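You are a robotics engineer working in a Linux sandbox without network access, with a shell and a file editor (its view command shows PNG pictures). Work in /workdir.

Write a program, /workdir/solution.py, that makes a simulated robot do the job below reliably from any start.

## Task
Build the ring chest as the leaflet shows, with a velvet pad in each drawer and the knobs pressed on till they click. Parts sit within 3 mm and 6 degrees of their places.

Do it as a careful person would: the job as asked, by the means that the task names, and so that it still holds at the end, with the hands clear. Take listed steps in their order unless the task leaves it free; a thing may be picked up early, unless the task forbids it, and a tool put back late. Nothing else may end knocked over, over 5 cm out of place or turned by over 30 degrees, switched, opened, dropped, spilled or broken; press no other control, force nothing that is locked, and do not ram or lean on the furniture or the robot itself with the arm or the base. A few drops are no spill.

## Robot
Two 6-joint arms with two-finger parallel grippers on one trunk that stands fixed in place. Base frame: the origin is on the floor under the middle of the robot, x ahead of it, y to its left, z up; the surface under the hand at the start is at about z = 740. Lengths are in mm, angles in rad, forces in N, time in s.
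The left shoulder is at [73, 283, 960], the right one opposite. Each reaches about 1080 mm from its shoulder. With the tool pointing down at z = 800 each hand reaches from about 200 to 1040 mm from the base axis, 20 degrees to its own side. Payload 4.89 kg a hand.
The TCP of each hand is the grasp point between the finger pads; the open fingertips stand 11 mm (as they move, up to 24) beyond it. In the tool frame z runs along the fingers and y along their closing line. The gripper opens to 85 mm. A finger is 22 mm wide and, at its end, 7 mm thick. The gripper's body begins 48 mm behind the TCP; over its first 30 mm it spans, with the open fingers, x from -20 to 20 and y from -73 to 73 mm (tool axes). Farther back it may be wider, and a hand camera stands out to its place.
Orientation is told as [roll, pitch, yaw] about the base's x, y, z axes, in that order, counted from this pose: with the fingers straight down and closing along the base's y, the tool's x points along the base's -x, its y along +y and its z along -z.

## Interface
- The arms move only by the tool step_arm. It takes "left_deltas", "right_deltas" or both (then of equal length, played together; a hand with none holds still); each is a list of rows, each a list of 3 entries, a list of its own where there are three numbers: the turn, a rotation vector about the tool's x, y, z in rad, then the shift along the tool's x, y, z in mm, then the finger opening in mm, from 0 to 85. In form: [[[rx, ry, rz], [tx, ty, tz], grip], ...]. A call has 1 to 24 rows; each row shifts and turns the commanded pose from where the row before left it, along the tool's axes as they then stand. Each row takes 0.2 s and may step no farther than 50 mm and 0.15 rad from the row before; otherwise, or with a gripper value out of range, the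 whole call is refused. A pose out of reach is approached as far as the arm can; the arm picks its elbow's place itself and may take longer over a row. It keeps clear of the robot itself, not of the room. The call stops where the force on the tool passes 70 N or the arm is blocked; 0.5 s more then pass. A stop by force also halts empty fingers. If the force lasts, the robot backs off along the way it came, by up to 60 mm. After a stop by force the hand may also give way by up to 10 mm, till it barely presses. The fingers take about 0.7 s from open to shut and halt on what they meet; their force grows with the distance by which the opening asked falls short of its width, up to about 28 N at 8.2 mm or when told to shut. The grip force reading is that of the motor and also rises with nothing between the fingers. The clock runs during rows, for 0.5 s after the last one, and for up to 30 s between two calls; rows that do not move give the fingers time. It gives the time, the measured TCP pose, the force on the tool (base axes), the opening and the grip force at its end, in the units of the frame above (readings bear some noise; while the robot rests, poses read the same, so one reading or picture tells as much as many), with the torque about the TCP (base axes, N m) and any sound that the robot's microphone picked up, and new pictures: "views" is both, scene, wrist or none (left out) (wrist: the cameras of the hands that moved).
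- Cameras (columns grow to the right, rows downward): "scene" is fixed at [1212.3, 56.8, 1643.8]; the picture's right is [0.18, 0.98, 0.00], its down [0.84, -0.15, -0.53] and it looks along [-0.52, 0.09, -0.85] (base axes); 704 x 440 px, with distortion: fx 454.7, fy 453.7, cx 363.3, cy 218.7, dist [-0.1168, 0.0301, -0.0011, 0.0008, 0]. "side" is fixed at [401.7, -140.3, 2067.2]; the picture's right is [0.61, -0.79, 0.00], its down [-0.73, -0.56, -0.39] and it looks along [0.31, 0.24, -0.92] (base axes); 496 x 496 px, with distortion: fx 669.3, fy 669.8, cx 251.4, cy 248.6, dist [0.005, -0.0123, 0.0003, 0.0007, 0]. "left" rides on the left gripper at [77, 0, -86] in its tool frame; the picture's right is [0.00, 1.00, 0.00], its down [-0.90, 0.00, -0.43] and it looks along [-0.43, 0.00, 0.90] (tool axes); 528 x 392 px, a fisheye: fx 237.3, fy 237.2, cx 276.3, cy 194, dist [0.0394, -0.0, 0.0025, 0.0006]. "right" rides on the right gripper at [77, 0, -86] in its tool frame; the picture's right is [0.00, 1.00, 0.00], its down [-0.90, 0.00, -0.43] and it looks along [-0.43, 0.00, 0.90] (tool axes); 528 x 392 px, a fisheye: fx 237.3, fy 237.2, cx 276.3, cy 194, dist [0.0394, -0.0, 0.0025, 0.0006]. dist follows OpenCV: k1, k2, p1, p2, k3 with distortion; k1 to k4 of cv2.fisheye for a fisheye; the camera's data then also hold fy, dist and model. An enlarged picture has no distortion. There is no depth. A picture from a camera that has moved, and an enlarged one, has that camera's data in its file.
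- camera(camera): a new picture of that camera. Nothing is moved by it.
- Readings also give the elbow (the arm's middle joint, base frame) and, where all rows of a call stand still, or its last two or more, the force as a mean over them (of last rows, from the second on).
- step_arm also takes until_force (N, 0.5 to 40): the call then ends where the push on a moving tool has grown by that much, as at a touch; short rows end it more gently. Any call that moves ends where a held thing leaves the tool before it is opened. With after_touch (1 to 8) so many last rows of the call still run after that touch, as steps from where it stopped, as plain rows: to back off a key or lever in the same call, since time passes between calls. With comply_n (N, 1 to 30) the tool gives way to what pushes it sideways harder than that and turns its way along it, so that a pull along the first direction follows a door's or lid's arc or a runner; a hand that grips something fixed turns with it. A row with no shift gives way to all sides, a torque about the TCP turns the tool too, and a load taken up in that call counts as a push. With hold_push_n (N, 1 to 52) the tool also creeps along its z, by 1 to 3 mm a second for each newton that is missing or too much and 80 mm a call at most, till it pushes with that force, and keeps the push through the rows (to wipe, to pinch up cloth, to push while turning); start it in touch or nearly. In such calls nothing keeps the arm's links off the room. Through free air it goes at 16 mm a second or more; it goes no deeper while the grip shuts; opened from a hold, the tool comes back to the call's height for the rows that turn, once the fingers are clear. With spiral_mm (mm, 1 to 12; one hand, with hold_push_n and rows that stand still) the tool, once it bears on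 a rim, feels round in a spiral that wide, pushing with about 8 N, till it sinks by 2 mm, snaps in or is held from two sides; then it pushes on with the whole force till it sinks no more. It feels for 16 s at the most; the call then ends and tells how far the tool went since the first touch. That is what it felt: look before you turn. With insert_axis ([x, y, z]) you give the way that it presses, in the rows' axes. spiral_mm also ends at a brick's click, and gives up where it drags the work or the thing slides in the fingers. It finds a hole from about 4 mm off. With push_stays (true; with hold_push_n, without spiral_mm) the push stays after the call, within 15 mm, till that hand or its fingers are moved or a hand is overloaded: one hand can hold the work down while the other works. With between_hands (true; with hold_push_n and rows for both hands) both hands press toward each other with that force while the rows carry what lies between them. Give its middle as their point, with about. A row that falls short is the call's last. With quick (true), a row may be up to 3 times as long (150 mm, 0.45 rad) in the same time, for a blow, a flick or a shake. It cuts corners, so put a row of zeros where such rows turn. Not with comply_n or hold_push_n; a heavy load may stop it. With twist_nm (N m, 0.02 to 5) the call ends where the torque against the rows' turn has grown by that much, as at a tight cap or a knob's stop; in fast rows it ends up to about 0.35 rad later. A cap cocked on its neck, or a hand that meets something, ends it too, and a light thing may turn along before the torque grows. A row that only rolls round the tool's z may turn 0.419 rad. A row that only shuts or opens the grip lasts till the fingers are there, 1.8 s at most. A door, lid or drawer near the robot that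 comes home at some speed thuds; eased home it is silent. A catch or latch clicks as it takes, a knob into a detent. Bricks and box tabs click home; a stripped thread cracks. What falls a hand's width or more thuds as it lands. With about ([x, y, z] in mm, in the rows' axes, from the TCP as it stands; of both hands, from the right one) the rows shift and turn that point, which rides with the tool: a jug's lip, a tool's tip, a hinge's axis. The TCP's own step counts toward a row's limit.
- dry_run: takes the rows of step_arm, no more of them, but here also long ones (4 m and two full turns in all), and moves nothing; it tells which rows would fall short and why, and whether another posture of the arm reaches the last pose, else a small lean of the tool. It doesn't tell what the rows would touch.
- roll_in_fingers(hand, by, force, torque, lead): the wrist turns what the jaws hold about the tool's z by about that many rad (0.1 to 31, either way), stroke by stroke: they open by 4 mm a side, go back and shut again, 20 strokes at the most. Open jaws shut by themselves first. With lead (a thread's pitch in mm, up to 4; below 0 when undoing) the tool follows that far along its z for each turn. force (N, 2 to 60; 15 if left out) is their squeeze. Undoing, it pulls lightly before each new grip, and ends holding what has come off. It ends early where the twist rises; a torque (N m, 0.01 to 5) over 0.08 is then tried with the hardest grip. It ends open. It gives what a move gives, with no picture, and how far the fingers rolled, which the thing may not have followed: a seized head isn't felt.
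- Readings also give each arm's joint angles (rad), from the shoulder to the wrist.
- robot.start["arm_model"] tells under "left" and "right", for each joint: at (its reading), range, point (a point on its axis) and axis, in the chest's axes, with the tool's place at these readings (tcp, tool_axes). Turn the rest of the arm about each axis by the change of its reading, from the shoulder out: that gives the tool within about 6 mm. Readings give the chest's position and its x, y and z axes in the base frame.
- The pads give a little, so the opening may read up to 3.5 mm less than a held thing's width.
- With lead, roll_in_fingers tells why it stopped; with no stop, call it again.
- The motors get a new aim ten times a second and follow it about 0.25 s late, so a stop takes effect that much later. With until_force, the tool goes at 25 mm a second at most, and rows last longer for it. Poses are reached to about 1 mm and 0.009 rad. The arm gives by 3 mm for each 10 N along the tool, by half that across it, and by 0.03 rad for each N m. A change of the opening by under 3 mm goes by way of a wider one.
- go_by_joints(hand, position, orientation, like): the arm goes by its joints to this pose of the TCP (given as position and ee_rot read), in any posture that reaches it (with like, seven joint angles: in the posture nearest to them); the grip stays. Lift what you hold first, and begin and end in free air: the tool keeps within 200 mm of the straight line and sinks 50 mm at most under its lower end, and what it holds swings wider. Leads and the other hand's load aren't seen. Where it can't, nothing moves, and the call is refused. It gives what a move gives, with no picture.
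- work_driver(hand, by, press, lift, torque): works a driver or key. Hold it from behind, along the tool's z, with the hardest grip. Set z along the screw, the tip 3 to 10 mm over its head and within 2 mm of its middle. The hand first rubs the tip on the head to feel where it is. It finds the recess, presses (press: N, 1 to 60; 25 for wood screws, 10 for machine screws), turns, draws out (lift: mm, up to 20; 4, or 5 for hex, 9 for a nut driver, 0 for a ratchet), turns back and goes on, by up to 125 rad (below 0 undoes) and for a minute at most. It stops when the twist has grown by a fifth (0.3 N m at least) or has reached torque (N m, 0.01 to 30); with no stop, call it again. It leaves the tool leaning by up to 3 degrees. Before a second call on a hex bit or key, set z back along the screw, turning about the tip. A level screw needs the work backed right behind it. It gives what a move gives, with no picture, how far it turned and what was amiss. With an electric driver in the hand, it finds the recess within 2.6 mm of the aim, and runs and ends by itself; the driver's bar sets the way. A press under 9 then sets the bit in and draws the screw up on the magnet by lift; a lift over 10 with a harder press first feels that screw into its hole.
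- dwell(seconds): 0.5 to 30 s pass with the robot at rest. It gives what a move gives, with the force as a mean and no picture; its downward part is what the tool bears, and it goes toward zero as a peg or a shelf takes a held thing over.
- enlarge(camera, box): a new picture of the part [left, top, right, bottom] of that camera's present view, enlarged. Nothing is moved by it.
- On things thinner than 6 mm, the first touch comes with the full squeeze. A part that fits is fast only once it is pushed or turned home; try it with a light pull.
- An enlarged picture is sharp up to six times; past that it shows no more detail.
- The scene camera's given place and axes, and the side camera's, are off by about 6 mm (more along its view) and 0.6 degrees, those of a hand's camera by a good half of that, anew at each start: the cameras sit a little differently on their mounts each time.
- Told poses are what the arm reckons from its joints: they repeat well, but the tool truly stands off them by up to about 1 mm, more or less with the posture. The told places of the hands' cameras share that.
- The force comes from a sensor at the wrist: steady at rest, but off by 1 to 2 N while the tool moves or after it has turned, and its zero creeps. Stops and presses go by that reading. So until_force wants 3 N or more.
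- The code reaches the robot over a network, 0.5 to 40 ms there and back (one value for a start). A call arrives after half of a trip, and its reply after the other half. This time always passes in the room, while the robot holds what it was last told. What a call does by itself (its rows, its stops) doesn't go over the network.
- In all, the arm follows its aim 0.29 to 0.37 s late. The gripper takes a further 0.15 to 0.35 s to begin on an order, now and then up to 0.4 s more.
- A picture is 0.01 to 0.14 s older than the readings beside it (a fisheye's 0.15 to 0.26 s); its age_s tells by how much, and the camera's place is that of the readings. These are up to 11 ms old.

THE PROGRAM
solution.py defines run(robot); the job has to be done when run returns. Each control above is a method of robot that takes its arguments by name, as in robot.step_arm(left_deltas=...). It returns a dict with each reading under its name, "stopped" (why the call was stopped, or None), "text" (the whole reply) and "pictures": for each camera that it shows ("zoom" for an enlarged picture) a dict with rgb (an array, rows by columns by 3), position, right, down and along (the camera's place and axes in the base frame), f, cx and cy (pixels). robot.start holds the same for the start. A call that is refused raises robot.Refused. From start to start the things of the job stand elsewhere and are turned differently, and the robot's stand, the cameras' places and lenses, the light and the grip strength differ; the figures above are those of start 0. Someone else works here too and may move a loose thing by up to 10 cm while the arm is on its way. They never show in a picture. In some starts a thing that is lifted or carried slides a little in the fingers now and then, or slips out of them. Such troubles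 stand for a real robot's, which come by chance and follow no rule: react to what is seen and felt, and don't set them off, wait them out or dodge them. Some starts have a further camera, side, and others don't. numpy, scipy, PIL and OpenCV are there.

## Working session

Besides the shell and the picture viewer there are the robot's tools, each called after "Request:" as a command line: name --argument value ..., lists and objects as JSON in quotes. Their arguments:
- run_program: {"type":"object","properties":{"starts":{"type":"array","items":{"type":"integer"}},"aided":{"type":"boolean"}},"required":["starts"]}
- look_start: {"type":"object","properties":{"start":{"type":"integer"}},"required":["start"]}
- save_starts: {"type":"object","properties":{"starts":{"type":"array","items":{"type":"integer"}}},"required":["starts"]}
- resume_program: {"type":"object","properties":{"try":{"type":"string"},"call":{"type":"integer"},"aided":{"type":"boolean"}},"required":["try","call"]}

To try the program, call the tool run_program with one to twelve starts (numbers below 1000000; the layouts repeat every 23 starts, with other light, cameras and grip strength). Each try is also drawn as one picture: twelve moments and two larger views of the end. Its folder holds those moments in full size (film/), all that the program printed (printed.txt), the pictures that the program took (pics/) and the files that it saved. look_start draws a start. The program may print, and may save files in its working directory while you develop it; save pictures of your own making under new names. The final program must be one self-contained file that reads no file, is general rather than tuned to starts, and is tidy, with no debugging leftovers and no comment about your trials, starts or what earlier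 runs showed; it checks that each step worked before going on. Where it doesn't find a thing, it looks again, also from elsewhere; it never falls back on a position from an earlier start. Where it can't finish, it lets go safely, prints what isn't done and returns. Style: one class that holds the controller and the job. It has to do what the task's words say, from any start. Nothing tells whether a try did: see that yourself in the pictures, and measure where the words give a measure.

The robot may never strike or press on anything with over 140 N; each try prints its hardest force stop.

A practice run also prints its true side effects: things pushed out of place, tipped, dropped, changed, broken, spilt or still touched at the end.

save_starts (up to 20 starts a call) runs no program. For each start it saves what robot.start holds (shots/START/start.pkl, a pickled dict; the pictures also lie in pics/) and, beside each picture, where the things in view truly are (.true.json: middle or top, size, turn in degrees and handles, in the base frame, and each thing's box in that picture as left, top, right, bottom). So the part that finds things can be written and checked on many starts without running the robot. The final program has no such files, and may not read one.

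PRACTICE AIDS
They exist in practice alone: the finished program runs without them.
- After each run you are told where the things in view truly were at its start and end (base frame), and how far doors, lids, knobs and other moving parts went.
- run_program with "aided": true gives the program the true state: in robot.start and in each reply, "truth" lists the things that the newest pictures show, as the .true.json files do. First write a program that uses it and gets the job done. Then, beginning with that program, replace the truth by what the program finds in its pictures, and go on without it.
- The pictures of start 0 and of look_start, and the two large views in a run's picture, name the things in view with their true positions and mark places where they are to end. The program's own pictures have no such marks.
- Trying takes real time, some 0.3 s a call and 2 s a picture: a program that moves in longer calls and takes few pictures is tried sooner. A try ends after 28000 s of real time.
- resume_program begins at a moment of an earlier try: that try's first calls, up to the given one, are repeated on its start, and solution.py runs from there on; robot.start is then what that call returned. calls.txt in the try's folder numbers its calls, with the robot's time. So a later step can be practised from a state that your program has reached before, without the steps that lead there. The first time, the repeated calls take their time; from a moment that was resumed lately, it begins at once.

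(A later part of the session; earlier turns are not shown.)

```bash
cd /workdir; mkdir -p v; cat > dump.py <<'E'
import pickle, json, glob, numpy as np
from PIL import Image
ims=[]
for s in range(23):
    d=pickle.load(open(f'shots/{s}/start.pkl','rb'))
    things={}
    for f in glob.glob(f'shots/{s}/pics/*.true.json'):
        for t in json.load(open(f))['things']:
            things[(t['name'],tuple(t['centre']))]=t
    print('start',s,'L',d['left_position'],'R',d['right_position'],'chest',d['chest position'],list(d['pictures']), d['pictures']['scene']['position'])
    for k,t in sorted(things.items()):
        print('   ',t['name'],t['centre'],t['size'],t['yaw'],t['tilt'],t['foot_top_z'])
    ims.append(d['pictures']['scene']['rgb'])
for j in range(4):
    sub=ims[j*6:j*6+6]
    while len(sub)<6: sub.append(np.zeros_like(ims[0]))
    Image.fromarray(np.vstack([np.hstack(sub[i*2:i*2+2]) for i in range(3)])).save(f'v/sc{j}.png')
E
python3 dump.py
```

```text
start 0 L [692.9, 344.5, 1026.8] R [586.7, -156.4, 1076.2] chest [-0.0, -0.1, 960.0] ['scene', 'right', 'left', 'side'] [1212.3   56.8 1643.8]
    brass drawer knob [707.0, 299.0, 748.0] [15.0, 15.0, 16.0] 171.0 0 [740.0, 756.0]
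    brass drawer knob [834.0, 111.0, 748.0] [15.0, 15.0, 16.0] 30.0 0 [740.0, 756.0]
    brass drawer knob [881.0, 52.0, 748.0] [15.0, 15.0, 16.0] 122.0 0 [740.0, 756.0]
    ring chest case [856.0, 200.0, 796.0] [86.0, 87.0, 111.0] -97.0 0 [740.0, 851.0]
    ring drawer [713.0, 536.0, 755.0] [58.0, 30.0, 84.0] -85.0 90 [740.0, 770.0]
    ring drawer [834.0, 479.0, 755.0] [58.0, 30.0, 84.0] -97.0 90 [740.0, 770.0]
    ring drawer [874.0, 354.0, 755.0] [58.0, 30.0, 84.0] -123.0 90 [740.0, 770.0]
    velvet ring pad [676.0, 221.0, 751.0] [51.0, 71.0, 22.0] 135.0 0 [740.0, 762.0]
    velvet ring pad [788.0, -19.0, 751.0] [51.0, 71.0, 22.0] -13.0 0 [740.0, 762.0]
    velvet ring pad [966.0, -77.0, 751.0] [51.0, 71.0, 22.0] 90.0 0 [740.0, 762.0]
start 1 L [698.6, 355.7, 1028.9] R [604.8, -225.3, 1087.3] chest [-0.1, -0.1, 959.8] ['scene', 'right', 'left', 'side'] [ 737.  -509.9 1602.9]
    brass drawer knob [709.0, -22.0, 748.0] [15.0, 15.0, 16.0] 53.0 0 [740.0, 756.0]
    brass drawer knob [788.0, 8.0, 748.0] [15.0, 15.0, 16.0] -64.0 0 [740.0, 756.0]
    brass drawer knob [791.0, 174.0, 748.0] [15.0, 15.0, 16.0] 42.0 0 [740.0, 756.0]
    ring chest case [892.0, 157.0, 796.0] [86.0, 87.0, 111.0] -70.0 0 [740.0, 851.0]
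    ring drawer [720.0, 341.0, 755.0] [58.0, 30.0, 84.0] -98.0 90 [740.0, 770.0]
    ring drawer [854.0, 477.0, 755.0] [58.0, 30.0, 84.0] -72.0 90 [740.0, 770.0]
    ring drawer [905.0, 275.0, 755.0] [58.0, 30.0, 84.0] -120.0 90 [740.0, 770.0]
    velvet ring pad [715.0, 98.0, 751.0] [51.0, 71.0, 22.0] 60.0 0 [740.0, 762.0]
    velvet ring pad [739.0, -205.0, 751.0] [51.0, 71.0, 22.0] -67.0 0 [740.0, 762.0]
    velvet ring pad [854.0, -140.0, 751.0] [51.0, 71.0, 22.0] 60.0 0 [740.0, 762.0]
start 2 L [591.8, 220.9, 1072.2] R [530.4, -181.5, 1054.6] chest [-0.0, -0.2, 960.0] ['scene', 'right', 'left', 'side'] [ 482.7  802.3 1460.3]
    brass drawer knob [779.0, 135.0, 748.0] [15.0, 15.0, 16.0] -170.0 0 [740.0, 756.0]
    brass drawer knob [792.0, 15.0, 748.0] [15.0, 15.0, 16.0] -152.0 0 [740.0, 756.0]
    brass drawer knob [935.0, -174.0, 748.0] [15.0, 15.0, 16.0] -36.0 0 [740.0, 756.0]
    ring chest case [929.0, 216.0, 796.0] [86.0, 87.0, 111.0] -96.0 0 [740.0, 851.0]
    ring drawer [700.0, 293.0, 755.0] [58.0, 30.0, 84.0] -58.0 90 [740.0, 770.0]
    ring drawer [815.0, 280.0, 755.0] [58.0, 30.0, 84.0] -85.0 90 [740.0, 770.0]
    ring drawer [948.0, 381.0, 755.0] [58.0, 30.0, 84.0] -115.0 90 [740.0, 770.0]
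    velvet ring pad [714.0, 169.0, 751.0] [51.0, 71.0, 22.0] -27.0 0 [740.0, 762.0]
    velvet ring pad [723.0, -234.0, 751.0] [51.0, 71.0, 22.0] -34.0 0 [740.0, 762.0]
    velvet ring pad [864.0, 7.0, 751.0] [51.0, 71.0, 22.0] 136.0 0 [740.0, 762.0]
start 3 L [648.6, 297.6, 1095.1] R [684.7, -299.3, 1046.7] chest [0.1, 0.1, 959.9] ['scene', 'right', 'left', 'side'] [ 396.9 -331.5 1622.5]
    brass drawer knob [683.0, 19.0, 748.0] [15.0, 15.0, 16.0] -179.0 0 [740.0, 756.0]
    brass drawer knob [699.0, -122.0, 748.0] [15.0, 15.0, 16.0] -64.0 0 [740.0, 756.0]
    brass drawer knob [893.0, 192.0, 748.0] [15.0, 15.0, 16.0] 62.0 0 [740.0, 756.0]
    ring chest case [801.0, 233.0, 796.0] [86.0, 87.0, 111.0] 138.0 0 [740.0, 851.0]
    ring drawer [696.0, 355.0, 755.0] [58.0, 30.0, 84.0] -108.0 90 [740.0, 770.0]
    ring drawer [731.0, 449.0, 755.0] [58.0, 30.0, 84.0] -93.0 90 [740.0, 770.0]
    ring drawer [846.0, 401.0, 755.0] [58.0, 30.0, 84.0] -113.0 90 [740.0, 770.0]
    velvet ring pad [761.0, 65.0, 751.0] [51.0, 71.0, 22.0] 133.0 0 [740.0, 762.0]
    velvet ring pad [796.0, -159.0, 751.0] [51.0, 71.0, 22.0] -95.0 0 [740.0, 762.0]
    velvet ring pad [954.0, -62.0, 751.0] [51.0, 71.0, 22.0] -88.0 0 [740.0, 762.0]
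start 4 L [519.7, 209.8, 1120.3] R [569.8, -193.8, 1052.8] chest [-0.0, -0.0, 960.0] ['scene', 'right', 'left', 'side'] [ 265.1  693.2 1483.4]
    brass drawer knob [631.0, 118.0, 748.0] [15.0, 15.0, 16.0] -117.0 0 [740.0, 756.0]
    brass drawer knob [831.0, -98.0, 748.0] [15.0, 15.0, 16.0] 136.0 0 [740.0, 756.0]
    brass drawer knob [876.0, 71.0, 748.0] [15.0, 15.0, 16.0] -84.0 0 [740.0, 756.0]
    ring chest case [880.0, 252.0, 796.0] [86.0, 87.0, 111.0] 135.0 0 [740.0, 851.0]
    ring drawer [738.0, 330.0, 755.0] [58.0, 30.0, 84.0] -81.0 90 [740.0, 770.0]
    ring drawer [864.0, 474.0, 755.0] [58.0, 30.0, 84.0] -87.0 90 [740.0, 770.0]
    ring drawer [892.0, 388.0, 755.0] [58.0, 30.0, 84.0] -99.0 90 [740.0, 770.0]
    velvet ring pad [699.0, -115.0, 751.0] [51.0, 71.0, 22.0] -78.0 0 [740.0, 762.0]
    velvet ring pad [750.0, 40.0, 751.0] [51.0, 71.0, 22.0] -119.0 0 [740.0, 762.0]
    velvet ring pad [940.0, -288.0, 751.0] [51.0, 71.0, 22.0] -91.0 0 [740.0, 762.0]
start 5 L [550.2, 226.5, 1024.9] R [628.9, -379.0, 1027.1] chest [0.2, -0.1, 959.9] ['scene', 'right', 'left', 'side'] [ 595.4  -15.9 1806.8]
    brass drawer knob [850.0, -226.0, 748.0] [15.0, 15.0, 16.0] 154.0 0 [740.0, 756.0]
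    brass drawer knob [906.0, -210.0, 748.0] [15.0, 15.0, 16.0] -54.0 0 [740.0, 756.0]
    brass drawer knob [966.0, -386.0, 748.0] [15.0, 15.0, 16.0] 110.0 0 [740.0, 756.0]
    ring chest case [861.0, 72.0, 796.0] [86.0, 87.0, 111.0] 20.0 0 [740.0, 851.0]
    ring drawer [672.0, 80.0, 755.0] [58.0, 30.0, 84.0] -84.0 90 [740.0, 770.0]
    ring drawer [681.0, 283.0, 755.0] [58.0, 30.0, 84.0] -118.0 90 [740.0, 770.0]
    ring drawer [881.0, 301.0, 755.0] [58.0, 30.0, 84.0] -95.0 90 [740.0, 770.0]
    velvet ring pad [785.0, -61.0, 751.0] [51.0, 71.0, 22.0] 4.0 0 [740.0, 762.0]
    velvet ring pad [909.0, -326.0, 751.0] [51.0, 71.0, 22.0] 107.0 0 [740.0, 762.0]
    velvet ring pad [990.0, 53.0, 751.0] [51.0, 71.0, 22.0] -167.0 0 [740.0, 762.0]
start 6 L [639.5, 269.9, 1088.9] R [601.7, -250.7, 1057.8] chest [0.1, -0.0, 960.2] ['scene', 'right', 'left', 'side'] [ 639.5  169.3 1819.6]
    brass drawer knob [815.0, -102.0, 748.0] [15.0, 15.0, 16.0] 134.0 0 [740.0, 756.0]
    brass drawer knob [826.0, -38.0, 748.0] [15.0, 15.0, 16.0] -175.0 0 [740.0, 756.0]
    brass drawer knob [860.0, -24.0, 748.0] [15.0, 15.0, 16.0] 105.0 0 [740.0, 756.0]
    ring chest case [923.0, 65.0, 796.0] [86.0, 87.0, 111.0] -107.0 0 [740.0, 851.0]
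    ring drawer [716.0, 213.0, 755.0] [58.0, 30.0, 84.0] -85.0 90 [740.0, 770.0]
    ring drawer [906.0, 442.0, 755.0] [58.0, 30.0, 84.0] -83.0 90 [740.0, 770.0]
    ring drawer [926.0, 245.0, 755.0] [58.0, 30.0, 84.0] -115.0 90 [740.0, 770.0]
    velvet ring pad [739.0, -22.0, 751.0] [51.0, 71.0, 22.0] 57.0 0 [740.0, 762.0]
    velvet ring pad [816.0, -256.0, 751.0] [51.0, 71.0, 22.0] 167.0 0 [740.0, 762.0]
    velvet ring pad [898.0, -140.0, 751.0] [51.0, 71.0, 22.0] 108.0 0 [740.0, 762.0]
start 7 L [676.1, 338.9, 1029.1] R [543.1, -137.8, 1061.8] chest [-0.1, -0.1, 960.1] ['scene', 'right', 'left', 'side'] [ 503.9 -512.9 1537.2]
    brass drawer knob [754.0, -70.0, 748.0] [15.0, 15.0, 16.0] 106.0 0 [740.0, 756.0]
    brass drawer knob [851.0, -167.0, 748.0] [15.0, 15.0, 16.0] 51.0 0 [740.0, 756.0]
    brass drawer knob [971.0, 281.0, 748.0] [15.0, 15.0, 16.0] -154.0 0 [740.0, 756.0]
    ring chest case [855.0, 250.0, 796.0] [86.0, 87.0, 111.0] 87.0 0 [740.0, 851.0]
    ring drawer [692.0, 293.0, 755.0] [58.0, 30.0, 84.0] -97.0 90 [740.0, 770.0]
    ring drawer [766.0, 399.0, 755.0] [58.0, 30.0, 84.0] -101.0 90 [740.0, 770.0]
    ring drawer [980.0, 433.0, 755.0] [58.0, 30.0, 84.0] -117.0 90 [740.0, 770.0]
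    velvet ring pad [690.0, 131.0, 751.0] [51.0, 71.0, 22.0] 130.0 0 [740.0, 762.0]
    velvet ring pad [827.0, -27.0, 751.0] [51.0, 71.0, 22.0] 16.0 0 [740.0, 762.0]
    velvet ring pad [890.0, 79.0, 751.0] [51.0, 71.0, 22.0] 65.0 0 [740.0, 762.0]
start 8 L [644.8, 213.8, 1084.2] R [527.2, -274.1, 1028.5] chest [0.3, -0.1, 960.1] ['scene', 'right', 'left', 'side'] [ 505.9 1012.6 1755. ]
    brass drawer knob [632.0, -45.0, 748.0] [15.0, 15.0, 16.0] 92.0 0 [740.0, 756.0]
    brass drawer knob [878.0, 221.0, 748.0] [15.0, 15.0, 16.0] 27.0 0 [740.0, 756.0]
    brass drawer knob [903.0, 163.0, 748.0] [15.0, 15.0, 16.0] 83.0 0 [740.0, 756.0]
    ring chest case [790.0, 179.0, 796.0] [86.0, 87.0, 111.0] -117.0 0 [740.0, 851.0]
    ring drawer [701.0, 441.0, 755.0] [58.0, 30.0, 84.0] -70.0 90 [740.0, 770.0]
    ring drawer [728.0, 328.0, 755.0] [58.0, 30.0, 84.0] -96.0 90 [740.0, 770.0]
    ring drawer [941.0, 288.0, 755.0] [58.0, 30.0, 84.0] -98.0 90 [740.0, 770.0]
    velvet ring pad [702.0, -166.0, 751.0] [51.0, 71.0, 22.0] -12.0 0 [740.0, 762.0]
    velvet ring pad [850.0, -167.0, 751.0] [51.0, 71.0, 22.0] -95.0 0 [740.0, 762.0]
    velvet ring pad [887.0, 32.0, 751.0] [51.0, 71.0, 22.0] -76.0 0 [740.0, 762.0]
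start 9 L [578.6, 313.7, 1085.9] R [536.8, -160.1, 1052.9] chest [0.0, -0.0, 960.1] ['scene', 'right', 'left', 'side'] [ 502.4  763.3 1413.4]
    brass drawer knob [738.0, 87.0, 748.0] [15.0, 15.0, 16.0] -73.0 0 [740.0, 756.0]
    brass drawer knob [816.0, -248.0, 748.0] [15.0, 15.0, 16.0] -17.0 0 [740.0, 756.0]
    brass drawer knob [832.0, 23.0, 748.0] [15.0, 15.0, 16.0] -138.0 0 [740.0, 756.0]
    ring chest case [832.0, 144.0, 796.0] [86.0, 87.0, 111.0] -67.0 0 [740.0, 851.0]
    ring drawer [689.0, 171.0, 755.0] [58.0, 30.0, 84.0] -97.0 90 [740.0, 770.0]
    ring drawer [778.0, 414.0, 755.0] [58.0, 30.0, 84.0] -114.0 90 [740.0, 770.0]
    ring drawer [891.0, 274.0, 755.0] [58.0, 30.0, 84.0] -92.0 90 [740.0, 770.0]
    velvet ring pad [693.0, -34.0, 751.0] [51.0, 71.0, 22.0] -29.0 0 [740.0, 762.0]
    velvet ring pad [791.0, -40.0, 751.0] [51.0, 71.0, 22.0] -86.0 0 [740.0, 762.0]
    velvet ring pad [822.0, -124.0, 751.0] [51.0, 71.0, 22.0] 60.0 0 [740.0, 762.0]
start 10 L [650.3, 160.4, 1044.1] R [614.3, -389.6, 1077.4] chest [-0.0, 0.1, 960.0] ['scene', 'right', 'left', 'side'] [ 819.1 -767.1 1394. ]
    brass drawer knob [757.0, 141.0, 748.0] [15.0, 15.0, 16.0] 132.0 0 [740.0, 756.0]
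    brass drawer knob [761.0, -40.0, 748.0] [15.0, 15.0, 16.0] 54.0 0 [740.0, 756.0]
    brass drawer knob [932.0, -102.0, 748.0] [15.0, 15.0, 16.0] -174.0 0 [740.0, 756.0]
    ring chest case [809.0, -191.0, 796.0] [86.0, 87.0, 111.0] -163.0 0 [740.0, 851.0]
    ring drawer [682.0, 114.0, 755.0] [58.0, 30.0, 84.0] -100.0 90 [740.0, 770.0]
    ring drawer [818.0, 364.0, 755.0] [58.0, 30.0, 84.0] -98.0 90 [740.0, 770.0]
    ring drawer [942.0, 279.0, 755.0] [58.0, 30.0, 84.0] -94.0 90 [740.0, 770.0]
    velvet ring pad [671.0, -227.0, 751.0] [51.0, 71.0, 22.0] -75.0 0 [740.0, 762.0]
    velvet ring pad [898.0, -33.0, 751.0] [51.0, 71.0, 22.0] 86.0 0 [740.0, 762.0]
    velvet ring pad [921.0, -253.0, 751.0] [51.0, 71.0, 22.0] 173.0 0 [740.0, 762.0]
start 11 L [520.5, 206.7, 1073.0] R [632.5, -341.1, 1066.5] chest [-0.0, 0.0, 959.9] ['scene', 'right', 'left', 'side'] [ 530.8  253.9 1784.9]
    brass drawer knob [734.0, -78.0, 748.0] [15.0, 15.0, 16.0] 89.0 0 [740.0, 756.0]
    brass drawer knob [770.0, 12.0, 748.0] [15.0, 15.0, 16.0] -118.0 0 [740.0, 756.0]
    brass drawer knob [771.0, 96.0, 748.0] [15.0, 15.0, 16.0] -69.0 0 [740.0, 756.0]
    ring chest case [897.0, 23.0, 796.0] [86.0, 87.0, 111.0] 49.0 0 [740.0, 851.0]
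    ring drawer [683.0, 300.0, 755.0] [58.0, 30.0, 84.0] -121.0 90 [740.0, 770.0]
    ring drawer [698.0, 415.0, 755.0] [58.0, 30.0, 84.0] -87.0 90 [740.0, 770.0]
    ring drawer [878.0, 379.0, 755.0] [58.0, 30.0, 84.0] -83.0 90 [740.0, 770.0]
    velvet ring pad [809.0, -113.0, 751.0] [51.0, 71.0, 22.0] 179.0 0 [740.0, 762.0]
    velvet ring pad [903.0, 184.0, 751.0] [51.0, 71.0, 22.0] -39.0 0 [740.0, 762.0]
    velvet ring pad [930.0, -155.0, 751.0] [51.0, 71.0, 22.0] -149.0 0 [740.0, 762.0]
start 12 L [561.6, 273.1, 1110.9] R [669.8, -311.3, 1032.8] chest [0.0, -0.0, 959.9] ['scene', 'right', 'left', 'side'] [ 381.2  741.4 1409.9]
    brass drawer knob [772.0, 45.0, 748.0] [15.0, 15.0, 16.0] -66.0 0 [740.0, 756.0]
    brass drawer knob [873.0, -201.0, 748.0] [15.0, 15.0, 16.0] 123.0 0 [740.0, 756.0]
    brass drawer knob [892.0, -109.0, 748.0] [15.0, 15.0, 16.0] 168.0 0 [740.0, 756.0]
    ring chest case [850.0, 226.0, 796.0] [86.0, 87.0, 111.0] 1.0 0 [740.0, 851.0]
    ring drawer [676.0, 277.0, 755.0] [58.0, 30.0, 84.0] -122.0 90 [740.0, 770.0]
    ring drawer [699.0, 379.0, 755.0] [58.0, 30.0, 84.0] -101.0 90 [740.0, 770.0]
    ring drawer [973.0, 345.0, 755.0] [58.0, 30.0, 84.0] -122.0 90 [740.0, 770.0]
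    velvet ring pad [699.0, -248.0, 751.0] [51.0, 71.0, 22.0] -53.0 0 [740.0, 762.0]
    velvet ring pad [718.0, -135.0, 751.0] [51.0, 71.0, 22.0] 72.0 0 [740.0, 762.0]
    velvet ring pad [875.0, 15.0, 751.0] [51.0, 71.0, 22.0] -95.0 0 [740.0, 762.0]
start 13 L [627.4, 259.4, 1054.1] R [672.3, -345.9, 1069.2] chest [-0.1, 0.1, 959.9] ['scene', 'right', 'left', 'side'] [1150.9 -356.6 1652.8]
    brass drawer knob [745.0, -105.0, 748.0] [15.0, 15.0, 16.0] 89.0 0 [740.0, 756.0]
    brass drawer knob [748.0, 193.0, 748.0] [15.0, 15.0, 16.0] -62.0 0 [740.0, 756.0]
    brass drawer knob [862.0, -78.0, 748.0] [15.0, 15.0, 16.0] 143.0 0 [740.0, 756.0]
    ring chest case [808.0, 36.0, 796.0] [86.0, 87.0, 111.0] -26.0 0 [740.0, 851.0]
    ring drawer [761.0, 325.0, 755.0] [58.0, 30.0, 84.0] -54.0 90 [740.0, 770.0]
    ring drawer [842.0, 220.0, 755.0] [58.0, 30.0, 84.0] -88.0 90 [740.0, 770.0]
    ring drawer [858.0, 434.0, 755.0] [58.0, 30.0, 84.0] -75.0 90 [740.0, 770.0]
    velvet ring pad [694.0, -210.0, 751.0] [51.0, 71.0, 22.0] 102.0 0 [740.0, 762.0]
    velvet ring pad [945.0, -208.0, 751.0] [51.0, 71.0, 22.0] -59.0 0 [740.0, 762.0]
    velvet ring pad [949.0, -38.0, 751.0] [51.0, 71.0, 22.0] -73.0 0 [740.0, 762.0]
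start 14 L [508.9, 323.1, 1036.7] R [551.9, -93.0, 1095.9] chest [-0.0, 0.2, 960.0] ['scene', 'right', 'left', 'side'] [ 450.1  686.3 1612.8]
    brass drawer knob [745.0, -2.0, 748.0] [15.0, 15.0, 16.0] -23.0 0 [740.0, 756.0]
    brass drawer knob [781.0, 245.0, 748.0] [15.0, 15.0, 16.0] 166.0 0 [740.0, 756.0]
    brass drawer knob [860.0, 226.0, 748.0] [15.0, 15.0, 16.0] -47.0 0 [740.0, 756.0]
    ring chest case [920.0, 308.0, 796.0] [86.0, 87.0, 111.0] 160.0 0 [740.0, 851.0]
    ring drawer [678.0, 339.0, 755.0] [58.0, 30.0, 84.0] -96.0 90 [740.0, 770.0]
    ring drawer [759.0, 506.0, 755.0] [58.0, 30.0, 84.0] -101.0 90 [740.0, 770.0]
    ring drawer [940.0, 428.0, 755.0] [58.0, 30.0, 84.0] -80.0 90 [740.0, 770.0]
    velvet ring pad [736.0, 121.0, 751.0] [51.0, 71.0, 22.0] -94.0 0 [740.0, 762.0]
    velvet ring pad [737.0, -169.0, 751.0] [51.0, 71.0, 22.0] -143.0 0 [740.0, 762.0]
    velvet ring pad [929.0, 179.0, 751.0] [51.0, 71.0, 22.0] -141.0 0 [740.0, 762.0]
start 15 L [617.4, 200.9, 1025.0] R [586.5, -259.7, 1044.2] chest [-0.0, -0.1, 960.2] ['scene', 'right', 'left', 'side'] [1145.4 -506.2 1609. ]
    brass drawer knob [808.0, -82.0, 748.0] [15.0, 15.0, 16.0] -54.0 0 [740.0, 756.0]
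    brass drawer knob [858.0, -72.0, 748.0] [15.0, 15.0, 16.0] 165.0 0 [740.0, 756.0]
    brass drawer knob [972.0, -94.0, 748.0] [15.0, 15.0, 16.0] 24.0 0 [740.0, 756.0]
    ring chest case [877.0, 71.0, 796.0] [86.0, 87.0, 111.0] 99.0 0 [740.0, 851.0]
    ring drawer [749.0, 320.0, 755.0] [58.0, 30.0, 84.0] -85.0 90 [740.0, 770.0]
    ring drawer [751.0, 133.0, 755.0] [58.0, 30.0, 84.0] -59.0 90 [740.0, 770.0]
    ring drawer [897.0, 193.0, 755.0] [58.0, 30.0, 84.0] -87.0 90 [740.0, 770.0]
    velvet ring pad [670.0, -342.0, 751.0] [51.0, 71.0, 22.0] 56.0 0 [740.0, 762.0]
    velvet ring pad [711.0, -127.0, 751.0] [51.0, 71.0, 22.0] 15.0 0 [740.0, 762.0]
    velvet ring pad [757.0, -14.0, 751.0] [51.0, 71.0, 22.0] -16.0 0 [740.0, 762.0]
start 16 L [507.6, 238.3, 1126.5] R [565.2, -255.0, 1053.9] chest [-0.0, 0.0, 959.9] ['scene', 'right', 'left', 'side'] [ 471.1  250.4 1780. ]
    brass drawer knob [703.0, 34.0, 748.0] [15.0, 15.0, 16.0] -144.0 0 [740.0, 756.0]
    brass drawer knob [798.0, -24.0, 748.0] [15.0, 15.0, 16.0] 60.0 0 [740.0, 756.0]
    brass drawer knob [824.0, -123.0, 748.0] [15.0, 15.0, 16.0] 25.0 0 [740.0, 756.0]
    ring chest case [895.0, 214.0, 796.0] [86.0, 87.0, 111.0] 75.0 0 [740.0, 851.0]
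    ring drawer [687.0, 162.0, 755.0] [58.0, 30.0, 84.0] -56.0 90 [740.0, 770.0]
    ring drawer [841.0, 455.0, 755.0] [58.0, 30.0, 84.0] -102.0 90 [740.0, 770.0]
    ring drawer [934.0, 327.0, 755.0] [58.0, 30.0, 84.0] -83.0 90 [740.0, 770.0]
    velvet ring pad [693.0, -106.0, 751.0] [51.0, 71.0, 22.0] 70.0 0 [740.0, 762.0]
    velvet ring pad [825.0, -259.0, 751.0] [51.0, 71.0, 22.0] 102.0 0 [740.0, 762.0]
    velvet ring pad [874.0, 99.0, 751.0] [51.0, 71.0, 22.0] -86.0 0 [740.0, 762.0]
start 17 L [535.9, 164.6, 1117.9] R [618.5, -393.2, 1110.6] chest [0.1, -0.0, 960.1] ['scene', 'right', 'left', 'side'] [ 491.   512.8 1689.9]
    brass drawer knob [720.0, -50.0, 748.0] [15.0, 15.0, 16.0] 173.0 0 [740.0, 756.0]
    brass drawer knob [897.0, 72.0, 748.0] [15.0, 15.0, 16.0] 78.0 0 [740.0, 756.0]
    brass drawer knob [946.0, 127.0, 748.0] [15.0, 15.0, 16.0] -79.0 0 [740.0, 756.0]
    ring chest case [804.0, -37.0, 796.0] [86.0, 87.0, 111.0] 12.0 0 [740.0, 851.0]
    ring drawer [754.0, 249.0, 755.0] [58.0, 30.0, 84.0] -69.0 90 [740.0, 770.0]
    ring drawer [803.0, 415.0, 755.0] [58.0, 30.0, 84.0] -127.0 90 [740.0, 770.0]
    ring drawer [927.0, 199.0, 755.0] [58.0, 30.0, 84.0] -117.0 90 [740.0, 770.0]
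    velvet ring pad [690.0, -120.0, 751.0] [51.0, 71.0, 22.0] 168.0 0 [740.0, 762.0]
    velvet ring pad [717.0, -297.0, 751.0] [51.0, 71.0, 22.0] -171.0 0 [740.0, 762.0]
    velvet ring pad [943.0, -168.0, 751.0] [51.0, 71.0, 22.0] 7.0 0 [740.0, 762.0]
start 18 L [633.2, 271.6, 1034.1] R [532.8, -173.4, 1098.1] chest [-0.1, 0.0, 959.9] ['scene', 'right', 'left', 'side'] [ 875.9 -455.1 1544.3]
    brass drawer knob [649.0, -138.0, 748.0] [15.0, 15.0, 16.0] 142.0 0 [740.0, 756.0]
    brass drawer knob [881.0, -28.0, 748.0] [15.0, 15.0, 16.0] 60.0 0 [740.0, 756.0]
    brass drawer knob [934.0, -137.0, 748.0] [15.0, 15.0, 16.0] -111.0 0 [740.0, 756.0]
    ring chest case [862.0, 108.0, 796.0] [86.0, 87.0, 111.0] 29.0 0 [740.0, 851.0]
    ring drawer [694.0, 319.0, 755.0] [58.0, 30.0, 84.0] -106.0 90 [740.0, 770.0]
    ring drawer [700.0, 427.0, 755.0] [58.0, 30.0, 84.0] -58.0 90 [740.0, 770.0]
    ring drawer [936.0, 337.0, 755.0] [58.0, 30.0, 84.0] -89.0 90 [740.0, 770.0]
    velvet ring pad [715.0, 227.0, 751.0] [51.0, 71.0, 22.0] -73.0 0 [740.0, 762.0]
    velvet ring pad [719.0, 60.0, 751.0] [51.0, 71.0, 22.0] 114.0 0 [740.0, 762.0]
    velvet ring pad [849.0, -116.0, 751.0] [51.0, 71.0, 22.0] 147.0 0 [740.0, 762.0]
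start 19 L [566.2, 315.3, 1093.9] R [541.1, -146.9, 1029.4] chest [-0.1, -0.0, 959.9] ['scene', 'right', 'left', 'side'] [ 303.3  721.2 1402. ]
    brass drawer knob [696.0, -81.0, 748.0] [15.0, 15.0, 16.0] 99.0 0 [740.0, 756.0]
    brass drawer knob [718.0, 218.0, 748.0] [15.0, 15.0, 16.0] 106.0 0 [740.0, 756.0]
    brass drawer knob [756.0, 149.0, 748.0] [15.0, 15.0, 16.0] -172.0 0 [740.0, 756.0]
    ring chest case [843.0, 260.0, 796.0] [86.0, 87.0, 111.0] 46.0 0 [740.0, 851.0]
    ring drawer [705.0, 471.0, 755.0] [58.0, 30.0, 84.0] -89.0 90 [740.0, 770.0]
    ring drawer [794.0, 374.0, 755.0] [58.0, 30.0, 84.0] -86.0 90 [740.0, 770.0]
    ring drawer [910.0, 376.0, 755.0] [58.0, 30.0, 84.0] -104.0 90 [740.0, 770.0]
    velvet ring pad [781.0, 15.0, 751.0] [51.0, 71.0, 22.0] -124.0 0 [740.0, 762.0]
    velvet ring pad [824.0, -93.0, 751.0] [51.0, 71.0, 22.0] 125.0 0 [740.0, 762.0]
    velvet ring pad [893.0, 67.0, 751.0] [51.0, 71.0, 22.0] 31.0 0 [740.0, 762.0]
start 20 L [602.8, 186.3, 1024.8] R [661.1, -461.6, 1100.0] chest [-0.1, -0.1, 959.9] ['scene', 'right', 'left', 'side'] [ 662.1  443.2 1544.8]
    brass drawer knob [710.0, -65.0, 748.0] [15.0, 15.0, 16.0] -84.0 0 [740.0, 756.0]
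    brass drawer knob [784.0, -56.0, 748.0] [15.0, 15.0, 16.0] 169.0 0 [740.0, 756.0]
    brass drawer knob [886.0, -294.0, 748.0] [15.0, 15.0, 16.0] 95.0 0 [740.0, 756.0]
    ring chest case [858.0, -160.0, 796.0] [86.0, 87.0, 111.0] -84.0 0 [740.0, 851.0]
    ring drawer [693.0, 189.0, 755.0] [58.0, 30.0, 84.0] -92.0 90 [740.0, 770.0]
    ring drawer [701.0, 106.0, 755.0] [58.0, 30.0, 84.0] -89.0 90 [740.0, 770.0]
    ring drawer [812.0, 136.0, 755.0] [58.0, 30.0, 84.0] -94.0 90 [740.0, 770.0]
    velvet ring pad [716.0, -239.0, 751.0] [51.0, 71.0, 22.0] 92.0 0 [740.0, 762.0]
    velvet ring pad [874.0, -40.0, 751.0] [51.0, 71.0, 22.0] 19.0 0 [740.0, 762.0]
    velvet ring pad [949.0, 74.0, 751.0] [51.0, 71.0, 22.0] 72.0 0 [740.0, 762.0]
start 21 L [668.5, 348.7, 1095.2] R [507.0, -239.0, 1092.2] chest [-0.1, 0.0, 960.1] ['scene', 'right', 'left', 'side'] [ 675.  -494.4 1596.8]
    brass drawer knob [667.0, -5.0, 748.0] [15.0, 15.0, 16.0] 104.0 0 [740.0, 756.0]
    brass drawer knob [920.0, 282.0, 748.0] [15.0, 15.0, 16.0] 154.0 0 [740.0, 756.0]
    brass drawer knob [1015.0, 178.0, 748.0] [15.0, 15.0, 16.0] 83.0 0 [740.0, 756.0]
    ring chest case [826.0, 63.0, 796.0] [86.0, 87.0, 111.0] 12.0 0 [740.0, 851.0]
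    ring drawer [729.0, 338.0, 755.0] [58.0, 30.0, 84.0] -103.0 90 [740.0, 770.0]
    ring drawer [870.0, 199.0, 755.0] [58.0, 30.0, 84.0] -99.0 90 [740.0, 770.0]
    ring drawer [875.0, 357.0, 755.0] [58.0, 30.0, 84.0] -91.0 90 [740.0, 770.0]
    velvet ring pad [679.0, 166.0, 751.0] [51.0, 71.0, 22.0] -173.0 0 [740.0, 762.0]
    velvet ring pad [834.0, -75.0, 751.0] [51.0, 71.0, 22.0] 55.0 0 [740.0, 762.0]
    velvet ring pad [901.0, -195.0, 751.0] [51.0, 71.0, 22.0] -109.0 0 [740.0, 762.0]
start 22 L [567.2, 262.3, 1113.2] R [548.2, -283.0, 1029.3] chest [0.0, 0.0, 959.9] ['scene', 'right', 'left', 'side'] [ 666.5  840.2 1481.4]
    brass drawer knob [764.0, 121.0, 748.0] [15.0, 15.0, 16.0] -11.0 0 [740.0, 756.0]
    brass drawer knob [851.0, -60.0, 748.0] [15.0, 15.0, 16.0] -95.0 0 [740.0, 756.0]
    brass drawer knob [975.0, -160.0, 748.0] [15.0, 15.0, 16.0] 119.0 0 [740.0, 756.0]
    ring chest case [868.0, 180.0, 796.0] [86.0, 87.0, 111.0] -148.0 0 [740.0, 851.0]
    ring drawer [684.0, 277.0, 755.0] [58.0, 30.0, 84.0] -71.0 90 [740.0, 770.0]
    ring drawer [777.0, 475.0, 755.0] [58.0, 30.0, 84.0] -66.0 90 [740.0, 770.0]
    ring drawer [942.0, 299.0, 755.0] [58.0, 30.0, 84.0] -74.0 90 [740.0, 770.0]
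    velvet ring pad [701.0, -93.0, 751.0] [51.0, 71.0, 22.0] -170.0 0 [740.0, 762.0]
    velvet ring pad [764.0, 45.0, 751.0] [51.0, 71.0, 22.0] -167.0 0 [740.0, 762.0]
    velvet ring pad [802.0, -194.0, 751.0] [51.0, 71.0, 22.0] 127.0 0 [740.0, 762.0]
```

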